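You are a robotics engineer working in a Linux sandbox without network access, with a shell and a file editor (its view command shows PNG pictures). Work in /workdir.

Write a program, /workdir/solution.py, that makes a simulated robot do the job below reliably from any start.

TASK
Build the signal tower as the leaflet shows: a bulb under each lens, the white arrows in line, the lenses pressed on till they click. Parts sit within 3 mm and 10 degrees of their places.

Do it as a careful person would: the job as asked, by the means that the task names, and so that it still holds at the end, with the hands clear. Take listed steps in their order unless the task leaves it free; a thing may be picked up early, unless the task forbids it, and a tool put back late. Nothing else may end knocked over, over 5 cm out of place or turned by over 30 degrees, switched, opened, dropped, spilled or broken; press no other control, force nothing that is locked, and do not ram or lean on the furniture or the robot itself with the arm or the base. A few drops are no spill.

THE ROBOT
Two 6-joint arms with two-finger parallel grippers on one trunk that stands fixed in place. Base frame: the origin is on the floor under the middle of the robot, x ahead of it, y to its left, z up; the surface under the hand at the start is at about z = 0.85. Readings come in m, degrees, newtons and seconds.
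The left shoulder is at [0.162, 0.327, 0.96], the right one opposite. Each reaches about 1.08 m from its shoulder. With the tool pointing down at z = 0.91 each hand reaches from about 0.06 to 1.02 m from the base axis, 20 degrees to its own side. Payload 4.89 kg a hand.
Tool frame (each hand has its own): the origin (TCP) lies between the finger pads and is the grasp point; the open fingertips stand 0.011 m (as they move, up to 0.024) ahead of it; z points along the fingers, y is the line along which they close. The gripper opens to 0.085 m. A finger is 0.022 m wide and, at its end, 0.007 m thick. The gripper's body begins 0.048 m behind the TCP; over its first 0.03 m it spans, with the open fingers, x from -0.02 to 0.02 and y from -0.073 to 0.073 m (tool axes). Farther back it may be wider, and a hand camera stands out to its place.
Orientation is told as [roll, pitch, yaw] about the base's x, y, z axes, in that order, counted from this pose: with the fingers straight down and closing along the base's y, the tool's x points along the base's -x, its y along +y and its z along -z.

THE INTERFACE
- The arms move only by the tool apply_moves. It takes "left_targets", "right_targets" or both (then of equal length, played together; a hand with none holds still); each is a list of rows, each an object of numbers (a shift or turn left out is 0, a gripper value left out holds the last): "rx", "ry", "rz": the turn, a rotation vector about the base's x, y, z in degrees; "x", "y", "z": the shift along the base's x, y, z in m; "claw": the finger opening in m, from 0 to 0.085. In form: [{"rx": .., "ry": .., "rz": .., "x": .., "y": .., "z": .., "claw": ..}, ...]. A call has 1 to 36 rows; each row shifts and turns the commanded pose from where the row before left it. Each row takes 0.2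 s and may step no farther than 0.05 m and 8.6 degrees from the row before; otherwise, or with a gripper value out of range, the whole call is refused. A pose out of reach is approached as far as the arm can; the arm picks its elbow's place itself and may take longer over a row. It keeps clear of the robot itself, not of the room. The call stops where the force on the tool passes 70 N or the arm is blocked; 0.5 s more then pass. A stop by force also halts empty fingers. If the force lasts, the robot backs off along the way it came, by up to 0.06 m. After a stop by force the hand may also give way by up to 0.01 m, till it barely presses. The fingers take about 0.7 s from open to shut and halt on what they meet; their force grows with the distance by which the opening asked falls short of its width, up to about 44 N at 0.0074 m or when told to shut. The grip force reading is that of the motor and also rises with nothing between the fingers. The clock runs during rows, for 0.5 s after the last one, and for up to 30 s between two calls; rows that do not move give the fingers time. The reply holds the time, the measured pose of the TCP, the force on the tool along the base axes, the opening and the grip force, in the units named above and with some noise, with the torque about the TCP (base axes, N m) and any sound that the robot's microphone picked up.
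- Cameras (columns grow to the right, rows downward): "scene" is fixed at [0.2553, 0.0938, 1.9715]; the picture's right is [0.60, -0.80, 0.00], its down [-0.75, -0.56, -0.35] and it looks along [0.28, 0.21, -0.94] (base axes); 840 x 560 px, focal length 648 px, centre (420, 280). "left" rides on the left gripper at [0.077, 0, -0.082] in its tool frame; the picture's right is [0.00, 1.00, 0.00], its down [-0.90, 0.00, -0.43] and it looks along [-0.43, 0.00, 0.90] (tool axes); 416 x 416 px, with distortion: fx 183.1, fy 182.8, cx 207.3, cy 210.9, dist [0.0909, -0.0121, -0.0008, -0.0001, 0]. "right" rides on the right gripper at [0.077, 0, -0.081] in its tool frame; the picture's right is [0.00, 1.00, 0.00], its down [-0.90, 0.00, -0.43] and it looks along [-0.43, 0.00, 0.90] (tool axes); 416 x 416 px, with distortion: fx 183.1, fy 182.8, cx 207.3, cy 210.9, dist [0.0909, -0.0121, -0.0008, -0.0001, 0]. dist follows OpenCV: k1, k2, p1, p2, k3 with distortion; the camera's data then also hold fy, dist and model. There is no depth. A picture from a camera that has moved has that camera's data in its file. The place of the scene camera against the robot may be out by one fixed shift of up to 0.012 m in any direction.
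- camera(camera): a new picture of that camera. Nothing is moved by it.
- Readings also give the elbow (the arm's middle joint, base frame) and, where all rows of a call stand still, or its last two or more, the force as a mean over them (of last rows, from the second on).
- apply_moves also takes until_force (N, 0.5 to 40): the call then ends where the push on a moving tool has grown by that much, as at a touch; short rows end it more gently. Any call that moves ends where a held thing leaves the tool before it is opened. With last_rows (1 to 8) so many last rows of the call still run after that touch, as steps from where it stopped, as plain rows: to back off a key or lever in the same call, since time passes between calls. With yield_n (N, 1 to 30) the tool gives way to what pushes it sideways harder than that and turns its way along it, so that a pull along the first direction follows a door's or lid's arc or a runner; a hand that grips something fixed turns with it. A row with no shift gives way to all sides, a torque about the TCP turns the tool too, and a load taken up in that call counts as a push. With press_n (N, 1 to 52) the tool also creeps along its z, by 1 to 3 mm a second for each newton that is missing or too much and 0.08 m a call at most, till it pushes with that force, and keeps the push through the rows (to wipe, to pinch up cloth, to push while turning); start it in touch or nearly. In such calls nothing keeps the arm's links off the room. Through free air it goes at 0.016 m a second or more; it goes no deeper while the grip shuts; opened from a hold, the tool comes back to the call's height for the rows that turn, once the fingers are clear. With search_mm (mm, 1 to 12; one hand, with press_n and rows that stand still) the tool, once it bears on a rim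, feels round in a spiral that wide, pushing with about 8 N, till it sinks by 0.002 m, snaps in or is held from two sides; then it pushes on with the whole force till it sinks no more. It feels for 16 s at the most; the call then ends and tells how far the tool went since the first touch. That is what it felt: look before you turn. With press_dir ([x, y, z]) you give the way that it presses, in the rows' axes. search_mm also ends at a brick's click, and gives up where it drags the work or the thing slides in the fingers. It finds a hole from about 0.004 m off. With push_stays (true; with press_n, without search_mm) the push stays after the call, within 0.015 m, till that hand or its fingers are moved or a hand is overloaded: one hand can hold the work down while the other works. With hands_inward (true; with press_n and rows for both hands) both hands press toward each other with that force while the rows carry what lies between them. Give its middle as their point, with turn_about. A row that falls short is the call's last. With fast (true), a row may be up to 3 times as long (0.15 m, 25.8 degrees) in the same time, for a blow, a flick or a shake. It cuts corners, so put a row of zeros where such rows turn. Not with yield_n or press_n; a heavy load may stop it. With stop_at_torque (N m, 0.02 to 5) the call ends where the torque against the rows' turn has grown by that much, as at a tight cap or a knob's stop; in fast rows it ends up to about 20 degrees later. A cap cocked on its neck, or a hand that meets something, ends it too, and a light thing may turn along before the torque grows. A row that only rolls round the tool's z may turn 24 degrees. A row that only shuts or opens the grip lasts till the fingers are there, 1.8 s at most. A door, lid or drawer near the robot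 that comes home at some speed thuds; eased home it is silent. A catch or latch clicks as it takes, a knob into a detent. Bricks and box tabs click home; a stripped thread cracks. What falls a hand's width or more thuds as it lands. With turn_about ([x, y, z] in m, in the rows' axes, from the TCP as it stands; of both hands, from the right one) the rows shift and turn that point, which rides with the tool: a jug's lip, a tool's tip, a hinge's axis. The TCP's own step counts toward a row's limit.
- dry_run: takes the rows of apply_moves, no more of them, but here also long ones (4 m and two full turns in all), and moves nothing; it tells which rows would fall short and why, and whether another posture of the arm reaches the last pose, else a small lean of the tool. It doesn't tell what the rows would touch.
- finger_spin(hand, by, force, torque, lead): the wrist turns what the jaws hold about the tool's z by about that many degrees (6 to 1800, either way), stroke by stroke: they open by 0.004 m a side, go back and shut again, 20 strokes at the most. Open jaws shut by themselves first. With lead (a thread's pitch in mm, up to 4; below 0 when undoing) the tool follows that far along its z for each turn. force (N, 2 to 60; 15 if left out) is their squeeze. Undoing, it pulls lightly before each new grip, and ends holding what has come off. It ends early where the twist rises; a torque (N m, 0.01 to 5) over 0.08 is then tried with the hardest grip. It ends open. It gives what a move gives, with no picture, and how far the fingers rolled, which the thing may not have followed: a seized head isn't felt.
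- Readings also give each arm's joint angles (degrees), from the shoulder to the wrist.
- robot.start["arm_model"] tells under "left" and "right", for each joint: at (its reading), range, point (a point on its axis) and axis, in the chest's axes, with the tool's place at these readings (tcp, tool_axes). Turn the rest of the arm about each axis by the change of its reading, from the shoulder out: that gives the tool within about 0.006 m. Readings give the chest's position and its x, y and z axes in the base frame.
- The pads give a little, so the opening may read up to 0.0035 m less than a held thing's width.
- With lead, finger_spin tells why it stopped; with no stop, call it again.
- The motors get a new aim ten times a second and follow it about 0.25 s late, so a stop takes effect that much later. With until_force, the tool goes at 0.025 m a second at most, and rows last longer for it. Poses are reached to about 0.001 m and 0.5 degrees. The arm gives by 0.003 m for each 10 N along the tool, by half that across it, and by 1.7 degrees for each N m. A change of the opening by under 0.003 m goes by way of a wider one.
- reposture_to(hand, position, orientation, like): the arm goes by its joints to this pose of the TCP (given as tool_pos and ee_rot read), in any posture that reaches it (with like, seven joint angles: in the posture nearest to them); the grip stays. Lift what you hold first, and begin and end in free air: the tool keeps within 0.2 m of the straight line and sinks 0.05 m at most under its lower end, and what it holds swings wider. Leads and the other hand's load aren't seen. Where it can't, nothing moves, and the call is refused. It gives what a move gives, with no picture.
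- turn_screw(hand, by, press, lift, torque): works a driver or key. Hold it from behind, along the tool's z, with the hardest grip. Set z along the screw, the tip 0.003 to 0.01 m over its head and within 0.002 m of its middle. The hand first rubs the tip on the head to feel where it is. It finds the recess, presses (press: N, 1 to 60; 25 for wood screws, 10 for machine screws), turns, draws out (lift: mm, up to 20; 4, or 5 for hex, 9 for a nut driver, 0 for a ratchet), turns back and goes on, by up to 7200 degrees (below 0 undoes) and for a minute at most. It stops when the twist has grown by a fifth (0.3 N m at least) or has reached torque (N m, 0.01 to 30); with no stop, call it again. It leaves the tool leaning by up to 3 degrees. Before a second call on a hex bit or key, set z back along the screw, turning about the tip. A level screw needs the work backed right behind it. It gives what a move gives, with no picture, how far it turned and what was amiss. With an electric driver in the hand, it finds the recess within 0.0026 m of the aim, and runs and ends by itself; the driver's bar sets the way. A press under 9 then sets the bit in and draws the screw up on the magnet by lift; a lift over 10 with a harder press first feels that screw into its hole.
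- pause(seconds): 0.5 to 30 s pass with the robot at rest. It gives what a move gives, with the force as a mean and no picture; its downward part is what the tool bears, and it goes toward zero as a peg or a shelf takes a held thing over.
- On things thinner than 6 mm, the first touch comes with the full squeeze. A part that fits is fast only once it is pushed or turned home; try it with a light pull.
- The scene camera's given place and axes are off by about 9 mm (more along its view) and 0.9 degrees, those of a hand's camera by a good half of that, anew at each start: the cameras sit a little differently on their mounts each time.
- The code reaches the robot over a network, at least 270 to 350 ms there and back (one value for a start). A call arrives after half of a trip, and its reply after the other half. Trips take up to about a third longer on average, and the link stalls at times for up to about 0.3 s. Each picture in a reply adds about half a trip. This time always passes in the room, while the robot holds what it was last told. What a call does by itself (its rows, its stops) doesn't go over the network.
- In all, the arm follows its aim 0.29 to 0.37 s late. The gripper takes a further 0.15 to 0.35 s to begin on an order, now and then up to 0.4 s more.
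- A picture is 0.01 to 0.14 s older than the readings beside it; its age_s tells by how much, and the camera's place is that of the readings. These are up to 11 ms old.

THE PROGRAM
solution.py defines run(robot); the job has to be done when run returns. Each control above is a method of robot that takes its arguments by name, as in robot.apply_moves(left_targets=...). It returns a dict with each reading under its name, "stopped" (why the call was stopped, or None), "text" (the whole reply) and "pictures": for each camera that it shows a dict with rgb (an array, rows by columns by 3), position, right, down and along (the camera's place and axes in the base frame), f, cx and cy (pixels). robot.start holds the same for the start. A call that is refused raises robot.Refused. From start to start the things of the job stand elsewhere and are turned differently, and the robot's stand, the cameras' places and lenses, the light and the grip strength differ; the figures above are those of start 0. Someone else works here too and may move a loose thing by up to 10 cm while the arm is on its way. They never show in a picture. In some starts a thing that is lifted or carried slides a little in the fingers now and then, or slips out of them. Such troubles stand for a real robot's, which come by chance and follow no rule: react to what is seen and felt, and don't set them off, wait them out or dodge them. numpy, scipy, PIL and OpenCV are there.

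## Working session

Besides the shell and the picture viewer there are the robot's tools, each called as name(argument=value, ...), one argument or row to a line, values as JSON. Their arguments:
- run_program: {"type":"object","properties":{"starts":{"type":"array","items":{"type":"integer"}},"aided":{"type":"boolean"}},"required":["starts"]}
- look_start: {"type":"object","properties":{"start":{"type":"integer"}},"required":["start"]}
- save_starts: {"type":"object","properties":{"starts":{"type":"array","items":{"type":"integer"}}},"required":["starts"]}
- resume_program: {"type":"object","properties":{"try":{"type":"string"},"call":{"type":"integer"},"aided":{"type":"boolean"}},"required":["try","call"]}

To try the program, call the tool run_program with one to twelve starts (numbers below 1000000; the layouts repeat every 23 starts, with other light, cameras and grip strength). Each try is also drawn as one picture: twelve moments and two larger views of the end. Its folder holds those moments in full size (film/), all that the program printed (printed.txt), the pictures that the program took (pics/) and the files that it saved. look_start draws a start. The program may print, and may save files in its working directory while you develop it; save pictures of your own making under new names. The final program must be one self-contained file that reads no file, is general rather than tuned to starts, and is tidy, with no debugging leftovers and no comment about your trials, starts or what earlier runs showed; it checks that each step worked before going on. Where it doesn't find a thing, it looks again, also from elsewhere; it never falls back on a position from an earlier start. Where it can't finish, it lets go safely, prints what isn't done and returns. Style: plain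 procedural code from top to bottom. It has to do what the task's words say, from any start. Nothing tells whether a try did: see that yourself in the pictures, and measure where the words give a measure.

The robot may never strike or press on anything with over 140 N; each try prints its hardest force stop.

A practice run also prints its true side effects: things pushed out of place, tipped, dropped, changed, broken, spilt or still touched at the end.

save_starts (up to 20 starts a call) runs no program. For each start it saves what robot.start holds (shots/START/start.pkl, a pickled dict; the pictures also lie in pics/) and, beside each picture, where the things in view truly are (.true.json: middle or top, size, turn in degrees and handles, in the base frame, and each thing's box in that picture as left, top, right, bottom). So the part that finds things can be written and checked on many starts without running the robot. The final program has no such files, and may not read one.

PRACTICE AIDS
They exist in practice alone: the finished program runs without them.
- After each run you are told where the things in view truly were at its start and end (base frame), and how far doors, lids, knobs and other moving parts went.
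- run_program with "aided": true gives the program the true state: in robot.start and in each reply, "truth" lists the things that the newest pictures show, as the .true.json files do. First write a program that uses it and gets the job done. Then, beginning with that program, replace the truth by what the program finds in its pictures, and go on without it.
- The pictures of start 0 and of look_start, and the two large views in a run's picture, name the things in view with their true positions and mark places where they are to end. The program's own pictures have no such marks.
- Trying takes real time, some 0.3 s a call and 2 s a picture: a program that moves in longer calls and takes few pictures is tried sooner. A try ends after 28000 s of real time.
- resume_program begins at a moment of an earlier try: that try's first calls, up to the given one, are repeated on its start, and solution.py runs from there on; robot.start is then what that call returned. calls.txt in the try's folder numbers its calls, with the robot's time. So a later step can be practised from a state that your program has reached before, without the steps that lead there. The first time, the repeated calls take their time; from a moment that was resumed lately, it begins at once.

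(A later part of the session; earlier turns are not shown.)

```bash
cd /workdir && cat src/h_work.py
```

```text
# ---------------------------------------------------------------- handling the parts

def holding(job):
    """Whether the load is still between the fingers."""
    if job["load"] and finger_gap(job) < job["load"]["width"] - 0.006:
        job["load"] = None
    return job["load"] is not None


def pick_up(job, part, views, grip):
    """Takes the part and lifts it clear. False if it wasn't there to be taken."""
    place, axes = tool_for(part, grip)
    if not travel(job, above(job, place, axes), axes):
        return False
    view = take_view(job, job["hand"])
    seen, matched = fit_loose(part, [view], (3, 2, 1.5))
    if matched < 0.25 or (upright(part) and max(agreement(seen, [view]), default=1) < 0.3):
        forget(job, part)
        note_parts(job, [view])
        return False
    note_parts(job, [view])
    part.update(fit_loose(part, views + [view, view], (2, 1.5))[0])
    place, axes = tool_for(part, grip)
    if clearance(job, place, axes, hand_spheres(grip["opening"]), obstacles(job, part))[1] < 0:
        return False
    set_opening(job, grip["opening"])
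    glide(job, place, axes, step=0.005, until_force=5)
    if np.linalg.norm(tool_pose(job)[0] - place) < 0.004:
        send(job, [{"claw": 0.0}] + still(2))
        if abs(finger_gap(job) - grip["width"]) < 0.004:
            job["load"] = dict(grip, as_taken=grip, fallen=not upright(part))
            forget(job, part)
        else:
            set_opening(job, grip["opening"])
    taken = job["load"] is not None
    withdraw(job)
    return taken


def measure_load(job, view):
    """Notes how the part sits between the fingers now; it may have slid down."""
    place, axes = tool_pose(job)
    held = as_held(job["load"]["as_taken"], place, axes)
    shifts = [*(axes.T * [[0.0007], [0.0003], [0.0007]]), 0.003 * way_up(axes)]
    freedom = freedoms(shifts, [(0.012 if held["kind"] == "bulb" else 0.05) * axes[:, 1]])
    guesses = [dict(held, middle=held["middle"] - slid * way_up(axes)) for slid in np.arange(0, 0.025, 0.006)]
    fits = [fit_edges(guess, [view], freedom, (6, 4, 3, 2, 1.5), held=True) for guess in guesses]
    part, matched = max(fits, key=lambda fit: fit[1] - 12 * np.linalg.norm(fit[0]["middle"] - held["middle"]))
    if part["kind"] != "bulb":
        part = find_arrow(part, [view]) or part
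    if matched > 0.27:
        job["load"].update(middle=(part["middle"] - place) @ axes, axes=axes.T @ part["axes"])


def carry_over(job, goal):
    """Brings the load over its goal and measures it there. False if it was lost or couldn't get there."""
    if not holding(job):
        return False
    place, axes = tool_for(goal, job["load"])
    if not (travel(job, above(job, place, axes), axes) and holding(job)):
        return False
    view = take_view(job, job["hand"])
    measure_load(job, view)
    if on_tower(job, goal["middle"]):
        follow_tower(job, [view], [as_held(job["load"], *tool_pose(job))])
    return True


def lower(job, goal, slow_from, lowest=-0.004):
    """Lowers the load till it touches or is 'lowest' over its goal, the last stretch slowly. Gives the height left."""
    place, axes = tool_for(goal, job["load"])
    free = glide(job, place + slow_from * UP, axes, step=0.004, until_force=3)
    for _ in range(3):
        if free and tool_pose(job)[0][2] - place[2] > lowest + 0.001:
            free = glide(job, place + lowest * UP, axes, step=0.0006, until_force=2)
    return tool_pose(job)[0][2] - place[2]


def let_go(job):
    set_opening(job, finger_gap(job) + RELEASE_PLAY)
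    job["load"] = None
    withdraw(job)


def set_down(job, goal):
    """Sets the load down on a free spot."""
    if not carry_over(job, goal):
        return False
    lower(job, goal, 0.006)
    if not holding(job):
        return False
    job["parts"].append(dict(goal, arrow=False))
    let_go(job)
    return True


def insert(job, goal):
    """Puts a bulb into the socket, or a lens loosely over the collar, and lets go. False if that failed.

    A small push from the side pops the tower's joints, so the hand never forces what it holds. It lifts and
    tries again: farther down the chamfer if it slid on one, else a little to either side along the pads.
    """
    aim, offsets = np.zeros(3), itertools.cycle((0.0022, -0.0022, 0.0044, -0.0044, 0))
    for _ in range(8 if goal["kind"] == "bulb" else 5):
        if not carry_over(job, goal):
            return False
        goal, slide = dict(goal, middle=seated(job, job["done"])["middle"]), np.zeros(3)
        if goal["kind"] == "bulb":
            lower(job, dict(goal, middle=goal["middle"] + aim), COLLAR + 0.005)
            touch = tool_pose(job)[0]
            if holding(job):
                send(job, still(20), press_n=6, press_dir=[0.0, 0.0, -1.0], yield_n=1)
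            slide = tool_pose(job)[0] - touch
        else:
            lower(job, dict(goal, middle=goal["middle"] + aim), COLLAR + 0.004, 0.0043)
        if not holding(job):
            return False
        left_over = tool_pose(job)[0][2] - tool_for(goal, job["load"])[0][2]
        if left_over < (0.003 if goal["kind"] == "bulb" else 0.0058):
            job["parts"].append(dict(goal, arrow=False))
            let_go(job)
            return True
        withdraw(job)
        if slide[2] < -0.0004:
            aim = aim + 0.0014 * unit(slide * [1, 1, 0])
        else:
            aim = next(offsets) * unit(np.cross(UP, tool_pose(job)[1][:, 1]))
    return False


def press_till_click(job):
    """Pushes straight down, a little harder each time, till a lens clicks. False if none does."""
    clicks = job["clicks"]
    for force in (3.5, 4.5, 6, 9):
        met_nothing = send(job, [{"z": -0.0004}] * 30, until_force=force)
        if met_nothing or job["clicks"] > clicks:
            break
    return job["clicks"] > clicks


def click_home(job, lens):
    """Presses with the fingertips on the middle of a lens's top. False if it doesn't click."""
    top = lens["middle"] + HEIGHT[lens["kind"]] / 2 * UP
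    spheres, posts = hand_spheres(PRESSING_GAP), obstacles_on_the_way(job)
    outward = azimuth(top - job["arm"][job["hand"]]["base"])
    for lean, degrees in itertools.product((0, 10, -10, 20, -20, 35, -35), (0, 45, -45, 90, -90)):
        place, axes = fingertips_on(top, outward + degrees, lean)
        over = place + 0.018 * UP
        if (spare_reach(job, over, axes) > 0.003 and min(clearance(job, over, axes, spheres, posts)) > 0.012
                and travel(job, over, axes)):
            set_opening(job, PRESSING_GAP)
            glide(job, place + 0.005 * UP, axes, step=0.002, until_force=2)
            clicked = press_till_click(job)
            glide(job, over, axes, step=0.004)
            set_opening(job, WIDE_OPEN)
            return clicked
    return False


def all_latched(job):
    return job["clicks"] - job["pops"] >= job["done"] // 2


def press_again(job, step, bearing):
    """Takes a lens of the tower by its sides, which also centres it, and presses it down."""
    lens = dict(seated(job, step), arrow=False)
    closing = lens["axes"] @ heading(bearing)
    for grip in sorted(usable_grips(job, lens),
                       key=lambda grip: grip["cost"] - 80 * abs(tool_for(lens, grip)[1][:, 1] @ closing))[:5]:
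        place, axes = tool_for(lens, grip)
        if travel(job, above(job, place, axes), axes):
            set_opening(job, grip["opening"])
            if glide(job, place, axes, step=0.005, until_force=3):
                send(job, [{"claw": 0.0}] + still(2))
                if not all_latched(job):
                    press_till_click(job)
                set_opening(job, grip["opening"])
            withdraw(job)
            return


def mend_joints(job):
    """Latches the joints that were heard to pop; the lowest one bears the most and is tried first."""
    for attempt, step in enumerate((1, 1, 5, 3, 1, 5, 3, 1, 1)):
        if step < job["done"] and not all_latched(job):
            press_again(job, step, 45 if attempt % 2 else -45)


def finish_step(job):
    """Looks whether the step's part sits as it should; if so, presses a lens home and counts the step as done.

    A part that sits askew on the tower, or doesn't click, is noted as a loose one.
    """
    wanted = seated(job, job["done"])
    kind = wanted["kind"]
    job["parts"] = [part for part in job["parts"] if not on_tower(job, part["middle"])] + [wanted]
    views = look_round(job, [(wanted["middle"], bearing, 35, 0.13) for bearing in (-50, 0, 50)])
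    forget(job, wanted)
    part = identify(job, kind, views, wanted["middle"], 0.02) if views else None
    if not part:
        return False
    job["parts"].append(part)
    good = np.linalg.norm(part["middle"] - wanted["middle"]) < 0.004 and angle_between(part["axes"][:, 2], UP) < 6
    if good and kind != "bulb":
        turned = find_arrow(part, views)
        good = turned and angle_between(turned["axes"][:, 0], wanted["axes"][:, 0]) < 8
        good = good and (job["clicks"] - job["pops"] > job["done"] // 2 or click_home(job, part))
    if good:
        job["done"] += 1
        job["parts"] = [other for other in job["parts"] if other is not part and other["kind"] in STEPS[job["done"]:]]
    return bool(good)


def recover(job):
    """After a part was lost: checks the top of the tower, and looks anew where all the parts are."""
    print("The", STEPS[job["done"]], "slipped from the fingers.")
    withdraw(job)
    if not finish_step(job) and job["done"] % 2 and not any(on_tower(job, part["middle"]) for part in job["parts"]):
        job["done"] -= 1
        finish_step(job)
    views = overviews(job)
    job["parts"] = [part for part in job["parts"] if on_tower(job, part["middle"])]
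    note_parts(job, views)


def put_away(job, source):
    """Sets down a load that can't be used as it is held: on a free spot, where it came from, or right below.

    False if its place isn't known afterwards.
    """
    plan = resting_move(job, as_held(job["load"], *tool_pose(job)), [job["load"]])
    if (plan and set_down(job, plan[1])) or set_down(job, source):
        return True
    if holding(job):
        place, axes = tool_pose(job)
        glide(job, place - to_board(job, place)[2] * UP, axes, step=0.002, until_force=2)
        let_go(job)
    return False


def drag(job, part):
    """Draws a part that no grip fits a short way along with the fingertips. False if they can't get at it."""
    plan = plan_drag(job, part)
    if not plan:
        return False
    place, axes, stroke = plan
    if not travel(job, above(job, place, axes), axes):
        return False
    set_opening(job, PRESSING_GAP)
    if (glide(job, place + 0.005 * UP, axes, step=0.005, until_force=3)
            and not glide(job, place - 0.005 * UP, axes, step=0.0005, until_force=2)):
        place, axes = tool_pose(job)
        glide(job, place + stroke, axes, step=0.0015, press_n=2, press_dir=[0.0, 0.0, -1.0])
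    withdraw(job)
    part["middle"] = part["middle"] + 0.7 * stroke
    return True


def choose_move(job):
    """Finds a part for the next step and a hand that can take it: (part, pictures, grip, goal), or None."""
    for hand in job["hands"]:
        use_hand(job, hand)
        for _ in range(8):
            part, views = locate(job, STEPS[job["done"]])
            plan = part and plan_move(job, part)
            if plan:
                return part, views, *plan
            if not part or usable_grips(dict(job, hand=job["hands"][1]), part) or not drag(job, part):
                break
    return None


def make_move(job, part, views, grip, goal):
    if not pick_up(job, part, views, grip):
        job["failed"].append(tool_for(part, grip))
        return
    to_tower = on_tower(job, goal["middle"])
    placed = insert(job, goal) if to_tower else set_down(job, goal)
    if placed and to_tower:
        finish_step(job)
    if not placed and not (holding(job) and put_away(job, part)):
        recover(job)


def new_job(robot):
    start = robot.start
    job = {"robot": robot, "reply": start, "clicks": 0, "pops": 0, "load": None, "done": 0, "parts": [], "clutter": [],
           "arm": {hand: arm_measures(start, hand) for hand in HANDS}, "camera": {},
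           "offset": {hand: np.zeros(3) for hand in HANDS}, "failed": [], "dice": np.random.default_rng(0),
           "mount": {camera: np.zeros(6) for camera in start["pictures"]}}
    for job["hand"] in HANDS:
        (place, axes), picture = tool_pose(job), start["pictures"][job["hand"]]
        job["camera"][job["hand"]] = ((picture["position"] - place) @ axes,
                                      axes.T @ frame_about(picture["along"], picture["right"]))
    return job


def run(robot):
    job = new_job(robot)
    if not find_tower(job):
        print("Not done: the tower's foot was not found.")
        return
    for _ in range(30):
        move = job["done"] < len(STEPS) and choose_move(job)
        if not move:
            break
        make_move(job, *move)
        mend_joints(job)
    park(job)
    if job["done"] < len(STEPS):
        print("Not done:", ", ".join(STEPS[job["done"]:]))
    elif not all_latched(job):
        print("Not done: a lens came loose and did not click again.")
    else:
        print("The tower is built.")
```

```bash
cd /workdir && cat src/f_survey.py src/e_motion.py
```

```text
# ---------------------------------------------------------------- surveying

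def look_round(job, aims):
    """Pictures for aims of (target, bearing from the board's x, elevation, distance), as far as they can be had."""
    ahead = azimuth(job["board_axes"][:, 0])
    views = [look_at(job, target, ahead + bearing, elevation, distance)
             for target, bearing, elevation, distance in aims]
    return [view for view in views if view]


def overviews(job):
    return look_round(job, [(from_board(job, x, y), bearing, 65, 0.36) for x, y, bearing in OVERVIEWS])


def tower_views(job):
    sides = [(-90, 65, 0.15), (-45, 45, 0.22), (0, 35, 0.13), (45, 80, 0.16), (90, 60, 0.15)]
    return look_round(job, [(seat_of(job), *side) for side in sides])


def match_readings(job, views):
    """Splits the step from the tool's place to its camera's into a part that turns with the hand and a fixed one."""
    hand = job["hand"]
    terms = np.vstack([np.c_[view["tool"][1], np.eye(3)] for view in views] + [0.1 * np.eye(6)[3:]])
    steps = np.concatenate([view["given_place"] - view["tool"][0] for view in views] + [np.zeros(3)])
    turning, job["offset"][hand] = np.linalg.lstsq(terms, steps, rcond=None)[0].reshape(2, 3)
    job["camera"][hand] = turning, job["camera"][hand][1]


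def calibrate(job, views):
    """Finds the tower's place and, with it, how the hand's camera sits on its mount. False if it isn't there."""
    expected, mount = tower_top(job), job["mount"][job["hand"]]
    offsets = grid(*[np.arange(-0.06, 0.06, 0.001)] * 2).reshape(-1, 3)
    sightings = []
    for view in views:
        places = expected["middle"] + offsets @ view["given_axes"].T
        score = likeness(expected, view, places)[0]
        if score.max() > 0.45:
            sightings.append((view, project(view, places[score.argmax()])))
    if len(sightings) < 3:
        return False
    freedom = freedoms(np.diag([0.03, 0.03, 0.003]), mount=True)

    def misfits(amounts):
        change = freedom @ amounts
        return np.concatenate([project(view, expected["middle"] + change[:3], change[6:]) - pixel
                               for view, pixel in sightings] + [amounts])

    change, before = freedom @ least_squares(misfits, np.zeros(9), loss="soft_l1").x, mount.copy()
    mount += change[6:]
    found, matched = fit_edges(moved(expected, change), views, freedoms(0.01 * np.eye(3), mount=True),
                               (5, 4, 3, 2, 1.5, 1.5))
    if matched < 0.35:
        mount[:] = before
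        return False
    job["board_origin"] = job["board_origin"] + found["middle"] - expected["middle"]
    match_readings(job, views)
    return True


def follow_tower(job, views, hiding):
    """Corrects the tower's place by pictures of its top, of which the given parts hide some."""
    for part in hiding + [seated(job, job["done"] - 1)] * (job["done"] % 2):
        views = [masked(view, rims(part, 0.002)) for view in views]
    top = tower_top(job)
    found, matched = fit_edges(top, views, freedoms(0.002 * np.eye(3)[:2]))
    if matched > 0.45:
        job["board_origin"] = job["board_origin"] + found["middle"] - top["middle"]


def survey(job, place, degrees):
    """Measures the tower's foot near a place, and all that stands round it. False if no foot is there."""
    degrees += 180 * (heading(degrees) @ place < 0)
    job.update(board_origin=place - BOARD_THICKNESS * UP, board_axes=turn(UP, degrees), parts=[], clutter=[])
    job["hands"] = sorted(HANDS, key=lambda hand: np.linalg.norm(job["arm"][hand]["base"] - place))
    job["hand"] = job["hands"][1]
    park(job)
    job["hand"] = job["hands"][0]
    far_views = overviews(job)
    if not calibrate(job, far_views):
        return False
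    job["clutter"] = find_clutter(job, far_views)
    near_views = tower_views(job)
    if not calibrate(job, far_views + near_views):
        return False
    foot = find_arrow(seated(job, -1), near_views)
    if not foot:
        foot = find_arrow(seated(job, -1), look_round(job, [(seat_of(job), b, 40, 0.15) for b in (150, 0, -150)]))
    if not foot:
        return False
    job["board_axes"] = foot["axes"] @ turn(UP, 180)
    job["views"] = far_views + near_views
    job["clutter"] = find_clutter(job, job["views"])
    note_parts(job, far_views)
    return True


def find_tower(job):
    """Finds the kit board in the scene camera's picture, if need be once more with both arms drawn back."""
    views = [make_view(job, "scene", job["robot"].start["pictures"]["scene"])]
    if any(survey(job, *board) for board in find_boards(views)[:1]):
        return True
    views = []
    for job["hand"] in HANDS:
        park(job)
        views.append(take_view(job, job["hand"]))
    return any(survey(job, *board) for board in find_boards(views + [take_view(job, "scene")]))


def use_hand(job, hand):
    """Hands the work over to this hand, which first measures the tower for itself."""
    if hand != job["hand"]:
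        park(job)
        job["hand"] = hand
        calibrate(job, tower_views(job))


def examine(job, part):
    """Looks closely at a part from several sides, a lens till its arrow is seen, and notes how it lies.

    Gives the pictures, or none if the part isn't there.
    """
    kind, views, found = part["kind"], [], None
    outward = azimuth(part["middle"] - job["arm"][job["hand"]]["base"])
    for aside in (45, -45, -135, 135):
        view = look_at(job, part["middle"], outward + aside, 45, slack=180 if len(views) < 2 else 30)
        if view is None:
            continue
        views.append(view)
        if len(views) < 2:
            continue
        found = identify(job, kind, views, part["middle"], 0.016)
        if kind != "bulb" and (not found or min(agreement(found, views)) < 0.3):
            found = None
            break
        if found and kind != "bulb" and upright(found):
            found["axes"] = frame_about(found["axes"][:, 2], heading(outward))
            found = find_arrow(found, views) or found
        if found and (kind == "bulb" or found["arrow"] or not upright(found)):
            break
    if not found:
        forget(job, part)
        note_parts(job, views[-1:])
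        return []
    part.update(found)
    note_parts(job, views[-2:])
    if any(np.linalg.norm(part["middle"][:2] - post[:2]) < 0.11 for post in job["clutter"]):
        job["views"] = job["views"] + views
        job["clutter"] = find_clutter(job, job["views"])
    return views


def urgency(job, part):
    """Of several like parts, the surest and freest goes first, and a far one before the tower is in its way."""
    others = [np.linalg.norm(part["middle"] - other["middle"]) for other in job["parts"] if other is not part]
    reach = np.linalg.norm(part["middle"] - job["arm"][job["hand"]]["base"])
    return 10 * on_tower(job, part["middle"]) + 5 * min(part.get("score", 1), 0.65) + 10 * min([0.07] + others) + reach


def locate(job, kind):
    """A loose part of this kind and close pictures of it; looks farther and farther while none is found."""
    tiles = [(x, y, bearing) for x, bearing in ((-0.16, 0), (0.0, 100), (0.18, -100)) for y in (-0.3, -0.1, 0.1, 0.3)]
    for search in ["known", "overview", *tiles]:
        if search == "overview":
            note_parts(job, overviews(job))
        elif search != "known":
            x, y, bearing = search
            note_parts(job, look_round(job, [(from_board(job, x, y), bearing + b, 60, 0.24) for b in (-40, 40)]))
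        for _ in range(4):
            known = [part for part in job["parts"] if part["kind"] == kind]
            if not known:
                break
            part = max(known, key=lambda part: urgency(job, part))
            views = examine(job, part)
            if views:
                return part, views
    return None, []


# ---------------------------------------------------------------- reach and clearance

def arm_measures(start, hand):
    model = start["arm_model"][hand]
    point = np.array(model["point"])
    across = np.array(model["axis"][1])
    links = [np.linalg.norm(np.cross(point[i + 1] - point[i], across)) for i in (2, 3)]
    wrist = point[4] + across * ((point[6] - point[4]) @ across)
    forward = np.array(model["axis"][5])
    step = (point[6] - wrist) @ forward
    return {"base": point[0] + start["chest position"], "length": sum(links), "wrist": abs(step),
            "offset": (point[6] - point[0]) @ across,
            "tool": np.linalg.norm(model["tcp"] - (wrist + step * forward))}


def posture(job, place, pointing):
    """The wrist for a tool at 'place': spare reach, the tool's x at zero roll, and the wrist's joints."""
    arm = job["arm"][job["hand"]]
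    last = place - arm["tool"] * pointing
    out = last - arm["base"]
    span = max(np.hypot(out[0], out[1]), 0.15)
    across = heading(azimuth(out) - np.degrees(np.arcsin(arm["offset"] / span)) + 90)
    back = unit(np.cross(across, pointing))
    middle = last + arm["wrist"] * back
    first = middle - arm["offset"] * across
    stretch = np.linalg.norm(first - arm["base"])
    spare = min(arm["length"] - 0.003 - stretch, stretch - 0.19, span - 0.21)
    return spare, back, np.array([last, last - 0.025 * pointing, middle + 0.025 * back,
                                  *np.linspace(middle, first + 0.15 * (first - middle), 4)])


def roll_of(back, axes):
    return np.degrees(np.arctan2(-back @ axes[:, 1], back @ axes[:, 0]))


def spare_reach(job, place, axes):
    spare, back, _ = posture(job, place, axes[:, 2])
    return spare if abs(roll_of(back, axes)) < 168 else -1.0


def fingertip(opening):
    """How far the fingertips stand ahead of the TCP."""
    return np.sqrt(0.057 ** 2 - (opening / 2 - 0.0055) ** 2) - 0.0327


def hand_boxes(opening):
    """The fingers and the palm as boxes (low corner, high corner) in the tool frame."""
    g, t = opening / 2, fingertip(opening)
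    boxes = [((-0.02, -0.042, -0.103), (0.02, 0.042, -0.05))]
    for x, y0, y1, z0, z1 in [(0.011, g, g + 0.007, t - 0.038, t),
                              (0.011, g + 0.007, g + 0.015, t - 0.045, t - 0.006),
                              (0.014, g + 0.001, g + 0.036, t - 0.056, t - 0.042),
                              (0.02, g, g + 0.016, t - 0.07, t - 0.04),
                              (0.014, g + 0.016, max(g + 0.036, 0.058), -0.06, t - 0.056),
                              (0.014, 0.04, 0.072, -0.095, -0.055)]:
        boxes += [((-x, y0, z0), (x, y1, z1)), ((-x, -y1, z0), (x, -y0, z1))]
    return np.array(boxes)


def hand_spheres(opening, load=None):
    """The hand and its load as rows of (x, y, z, radius) in the tool frame."""
    spheres = [(0, 0, z, 0.04) for z in np.arange(-0.12, -0.24, -0.025)]
    spheres += [(0.085, 0, -0.102, 0.021), (0.06, 0, -0.116, 0.012)]
    for low, high in [*hand_boxes(opening), np.array([(-0.056, -0.02, -0.125), (-0.03, 0.02, -0.087)])]:
        counts = np.maximum(2, np.ceil((high - low) / 0.02).astype(int) + 1)
        spheres += [(*p, 0) for p in itertools.product(*map(np.linspace, low, high, counts))]
    if load:
        spheres += [(*point, 0) for point in rims(load)]
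    return np.array(spheres)


def obstacles(job, without=None):
    """All that stands on the table, as upright cylinders (x, y, radius, top)."""
    x, y, seat = seat_of(job)
    board_top = job["board_origin"][2] + BOARD_THICKNESS
    posts = [(x, y, RADIUS["foot"], board_top + 0.011), (x, y, 0.025, seat), (x, y, 0.021, seat + COLLAR)]
    if job["done"] % 2:
        posts.append((x, y, RADIUS["bulb"], seat + HEIGHT["bulb"]))
    posts += [(*from_board(job, *spot)[:2], 0.012, board_top + 0.008) for spot in HOLDERS]
    for part in job["parts"]:
        if part is not without:
            kind, axis = part["kind"], part["axes"][:, 2]
            radius = np.hypot(RADIUS[kind], HEIGHT[kind] / 2 * min(1, 3 * np.hypot(axis[0], axis[1])))
            posts.append((*part["middle"][:2], radius, part["middle"][2] + half_height(kind, axis)))
    return np.array(posts + job["clutter"])


def obstacles_on_the_way(job):
    """Adds a layer for loose parts not seen yet. A fallen part is turned over close to the table all the same."""
    x, y, table = job["board_origin"]
    layer = BOARD_THICKNESS if job["load"] and job["load"]["fallen"] else LOOSE_HEIGHT
    return np.vstack([obstacles(job), (x, y, 1.0, table + layer)])


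def post_distance(posts, points):
    beside = np.hypot(points[:, :1] - posts[:, 0], points[:, 1:2] - posts[:, 1]) - posts[:, 2]
    return corner_distance(beside, points[:, 2:] - posts[:, 3]).min(axis=1)


def clearance(job, place, axes, spheres, posts):
    """The least gaps of hand and wrist: to the table and board, and to the things on them."""
    wrist = posture(job, place, axes[:, 2])[2]
    points = np.vstack([place + spheres[:, :3] @ axes.T, wrist])
    radii = np.r_[spheres[:, 3], [0.048] * len(wrist)]
    local = to_board(job, points)
    ground = np.minimum(local[:, 2], corner_distance(outside_board(job, points), local[:, 2] - BOARD_THICKNESS))
    things = np.minimum(post_distance(posts, points), corner_distance(inside_zone(local), local[:, 2] - ZONE_ROOF))
    behind_fingers = np.r_[spheres[:, 2] < -0.03, [True] * len(wrist)]
    return (ground - radii - 0.008 * behind_fingers).min(), (things - radii - 0.004 * behind_fingers).min()


# ---------------------------------------------------------------- moving

def read_pose(reply, hand):
    axes = Rotation.from_euler("xyz", reply[hand + "_ee_rot"], degrees=True).as_matrix() @ TOOL_DOWN
    return np.array(reply[hand + "_tool_pos"]), axes


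def tool_pose(job):
    """The working hand's pose, in the frame in which its camera measures."""
    place, axes = read_pose(job["reply"], job["hand"])
    return place + job["offset"][job["hand"]], axes


def finger_gap(job):
    return job["reply"][job["hand"] + "_finger_gap"]


def send(job, rows, **options):
    """Plays rows on the working hand and counts the joints heard to click or pop. False if it was stopped."""
    for first in range(0, len(rows), 36):
        try:
            reply = job["robot"].apply_moves(**{job["hand"] + "_targets": rows[first:first + 36]}, **options)
        except job["robot"].Refused as refusal:
            print("A move was refused:", refusal)
            return False
        job["reply"], heard = reply, str(reply.get("heard"))
        job["clicks"] += heard.count("snap")
        job["pops"] += heard.count("pop")
        if reply["stopped"]:
            return False
    return True


def still(count):
    return [{"x": 0.0}] * count


def rows_through(poses):
    rows = []
    for (p0, a0), (p1, a1) in zip(poses, poses[1:]):
        change = np.r_[p1 - p0, Rotation.from_matrix(a1 @ a0.T).as_rotvec(degrees=True)]
        rows.append(dict(zip(("x", "y", "z", "rx", "ry", "rz"), map(float, change))))
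    return rows


def poses_between(job, start, goal, step, gentle=False):
    """Poses on a straight line after 'start', with the wrist rolling the way that its joint allows."""
    (p0, a0), (p1, a1) = start, goal
    r0, r1 = (roll_of(posture(job, p, a[:, 2])[1], a) for p, a in (start, goal))
    count = int(max(np.linalg.norm(p1 - p0) / step, angle_between(a0[:, 0], a1[:, 0]) / 8)) + 1
    while True:
        shares = np.arange(1, count + 1.0)
        if gentle:
            shares = np.r_[shares[:-1], count - 0.45, count - 0.12, count]
        poses = []
        for s in shares / count:
            place, pointing = p0 + s * (p1 - p0), unit(a0[:, 2] + s * (a1[:, 2] - a0[:, 2]))
            back = posture(job, place, pointing)[1]
            poses.append((place, frame_about(pointing, back) @ turn(UP, r0 + s * (r1 - r0))))
        turns = [np.trace(a.T @ b) for (_, a), (_, b) in zip([start] + poses, poses)]
        if min(turns) > 1 + 2 * np.cos(np.radians(8.4)):
            return poses
        count += 1 + count // 8


def glide(job, place, axes, step=0.02, rest=1, **options):
    """A straight move with no regard to obstacles. False if it was stopped."""
    start = tool_pose(job)
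    poses = poses_between(job, start, (place, axes), step, gentle=True)
    return send(job, rows_through([start] + poses) + still(rest), **options)


def set_opening(job, opening):
    if abs(finger_gap(job) - opening) > 0.003:
        send(job, [{"claw": float(opening)}] + still(1))


def raised(job, pose, height):
    """The pose lifted to a height, and drawn in as far as the arm's reach needs."""
    base = job["arm"][job["hand"]]["base"]
    place = np.r_[pose[0][:2], max(height, pose[0][2])]
    while np.linalg.norm((place - base)[:2]) > 0.6 and posture(job, place, pose[1][:, 2])[0] < 0.005:
        place = place - 0.005 * unit((place - base) * [1, 1, 0])
    return place, pose[1]


def exposure(job, corners):
    """Grows with how long a way takes and with how high it runs."""
    total = 0.0
    for (p0, a0), (p1, a1) in zip(corners, corners[1:]):
        length = max(np.linalg.norm(p1 - p0), 0.004 * angle_between(a0[:, 0], a1[:, 0]))
        total += length * (0.005 + np.mean(to_board(job, np.array([p0, p1]))[:, 2] ** 2))
    return total


def route(job, goal):
    """Corners of a clear way to the goal pose, short and low; a winding one if there is no simple one."""
    start = tool_pose(job)
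    spheres, posts = hand_spheres(finger_gap(job), job["load"]), obstacles_on_the_way(job)
    if min(clearance(job, *goal, spheres, obstacles(job))) < 0:
        return None
    ends = [(pose[0], min(clearance(job, *pose, spheres, posts)) - 0.002) for pose in (start, goal)]
    least_spare = min(0.0, posture(job, start[0], start[1][:, 2])[0]) - 0.002

    def is_clear(pose):
        need = min([0.022] + [gap + 0.2 * max(0, np.linalg.norm(pose[0] - end) - 0.1)
                              + 0.2 * np.linalg.norm((pose[0] - end)[:2]) for end, gap in ends])
        return (posture(job, pose[0], pose[1][:, 2])[0] > least_spare
                and min(clearance(job, *pose, spheres, posts)) > need)

    def passable(corners):
        return all(is_clear(pose) for a, b in zip(corners, corners[1:]) for pose in poses_between(job, a, b, 0.012))

    def risen(way):
        tops = [raised(job, way[-1], height) for height in np.geomspace(0.06, 0.4, 15) + job["board_origin"][2]
                if height > way[-1][0][2] + 0.005]
        return [way] + [way + [top] for top in tops if passable([way[-1], top])]

    ways = [risen([start]), risen([goal])]
    lifted, level = ways[0][:2][-1], (goal[0] - start[0]) * [1, 1, 0]
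    for short_of_goal in (0.08, 0.11, 0.14) if job["load"] else ():
        corner = lifted[-1][0] + max(0, np.linalg.norm(level) - short_of_goal) * unit(level), goal[1]
        if spare_reach(job, *corner) > 0 and passable([lifted[-1], corner]):
            ways[0] += risen(lifted + [corner])
    for out, back in sorted(itertools.product(*ways), key=lambda pair: exposure(job, pair[0] + pair[1][::-1])):
        if passable([out[-1], back[-1]]):
            return out + back[::-1]
    for attempt in range(600):
        own, other = ways[attempt % 2], ways[1 - attempt % 2]
        way = own[job["dice"].integers(len(own))]
        corner = (way[-1][0] + job["dice"].normal(0.025 * UP, 0.025),
                  turn(job["dice"].normal(0, [1, 1, 2]), 7) @ way[-1][1])
        if corner[1][2, 2] < -0.55 and spare_reach(job, *corner) > 0 and passable([way[-1], corner]):
            own.append(way + [corner])
            rest = other[job["dice"].integers(len(other))]
            if passable([corner, rest[-1]]):
                return rest + own[-1][::-1] if attempt % 2 else own[-1] + rest[::-1]
    return None


def travel(job, place, axes):
    """Moves the hand to a pose, clear of everything. False if it did not get there."""
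    corners = route(job, (place, axes))
    if corners is None:
        return False
    poses = corners[:1]
    for a, b in zip(corners, corners[1:]):
        poses += poses_between(job, a, b, 0.03 if job["load"] else 0.04, gentle=True)
    send(job, rows_through(poses) + still(1))
    reached, reached_axes = tool_pose(job)
    return np.linalg.norm(reached - place) < 0.008 and angle_between(reached_axes[:, 0], axes[:, 0]) < 3


def way_up(axes):
    """The nearest direction to straight up that runs along the finger pads."""
    return unit(UP - axes[2, 1] * axes[:, 1])


def above(job, place, axes):
    """The lowest place over this one at which the hand, loaded or wide open, is clear of everything."""
    spheres = hand_spheres(finger_gap(job) if job["load"] else WIDE_OPEN, job["load"])
    posts = obstacles_on_the_way(job)
    while (min(clearance(job, place, axes, spheres, posts)) < 0.015
           and posture(job, place + 0.004 * way_up(axes), axes[:, 2])[0] > 0):
        place = place + 0.004 * way_up(axes)
    return place


def withdraw(job):
    """Takes the hand up till it is clear; an empty hand then opens wide."""
    place, axes = tool_pose(job)
    clear = above(job, place, axes)
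    if clear[2] > place[2]:
        glide(job, clear, axes, step=0.012, rest=0)
    if not job["load"]:
        set_opening(job, WIDE_OPEN)


def park(job):
    """Takes the working hand up and back in front of its own shoulder."""
    base = job["arm"][job["hand"]]["base"]
    move = travel if "board_origin" in job else glide
    move(job, base + [0.32, 0.13 * np.sign(base[1]), 0.26], TOOL_DOWN)


def look_at(job, target, bearing, elevation=50, distance=0.16, slack=180):
    """Takes a picture of a point from as nearly the wanted direction as reach and room allow."""
    camera_place, camera_axes = job["camera"][job["hand"]]
    spheres, posts = hand_spheres(finger_gap(job), job["load"]), obstacles_on_the_way(job)
    choices = itertools.product(range(-180, 180, 15), (0, -12, 12, 24), (0, -25, 25), (1, 1.2, 1.5, 2))
    for aside, higher, cant, farther in sorted(
            choices, key=lambda c: abs(c[0]) + 1.5 * abs(c[1]) + 0.7 * abs(c[2]) + 90 * (c[3] - 1)):
        if abs(aside) > slack:
            continue
        left = heading(bearing + aside + 90)
        along = turn(left, elevation + higher) @ heading(bearing + aside)
        axes = turn(along, cant) @ frame_about(along, left) @ camera_axes.T
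        place = target - distance * farther * along - axes @ camera_place
        line_of_sight = target - np.outer(np.arange(0.05, distance, 0.01), along)
        if (spare_reach(job, place, axes) > 0.012 and min(clearance(job, place, axes, spheres, posts)) > 0.014
                and post_distance(posts[:-1], line_of_sight).min() > 0.004 and travel(job, place, axes)):
            return take_view(job, job["hand"])
    return None
```

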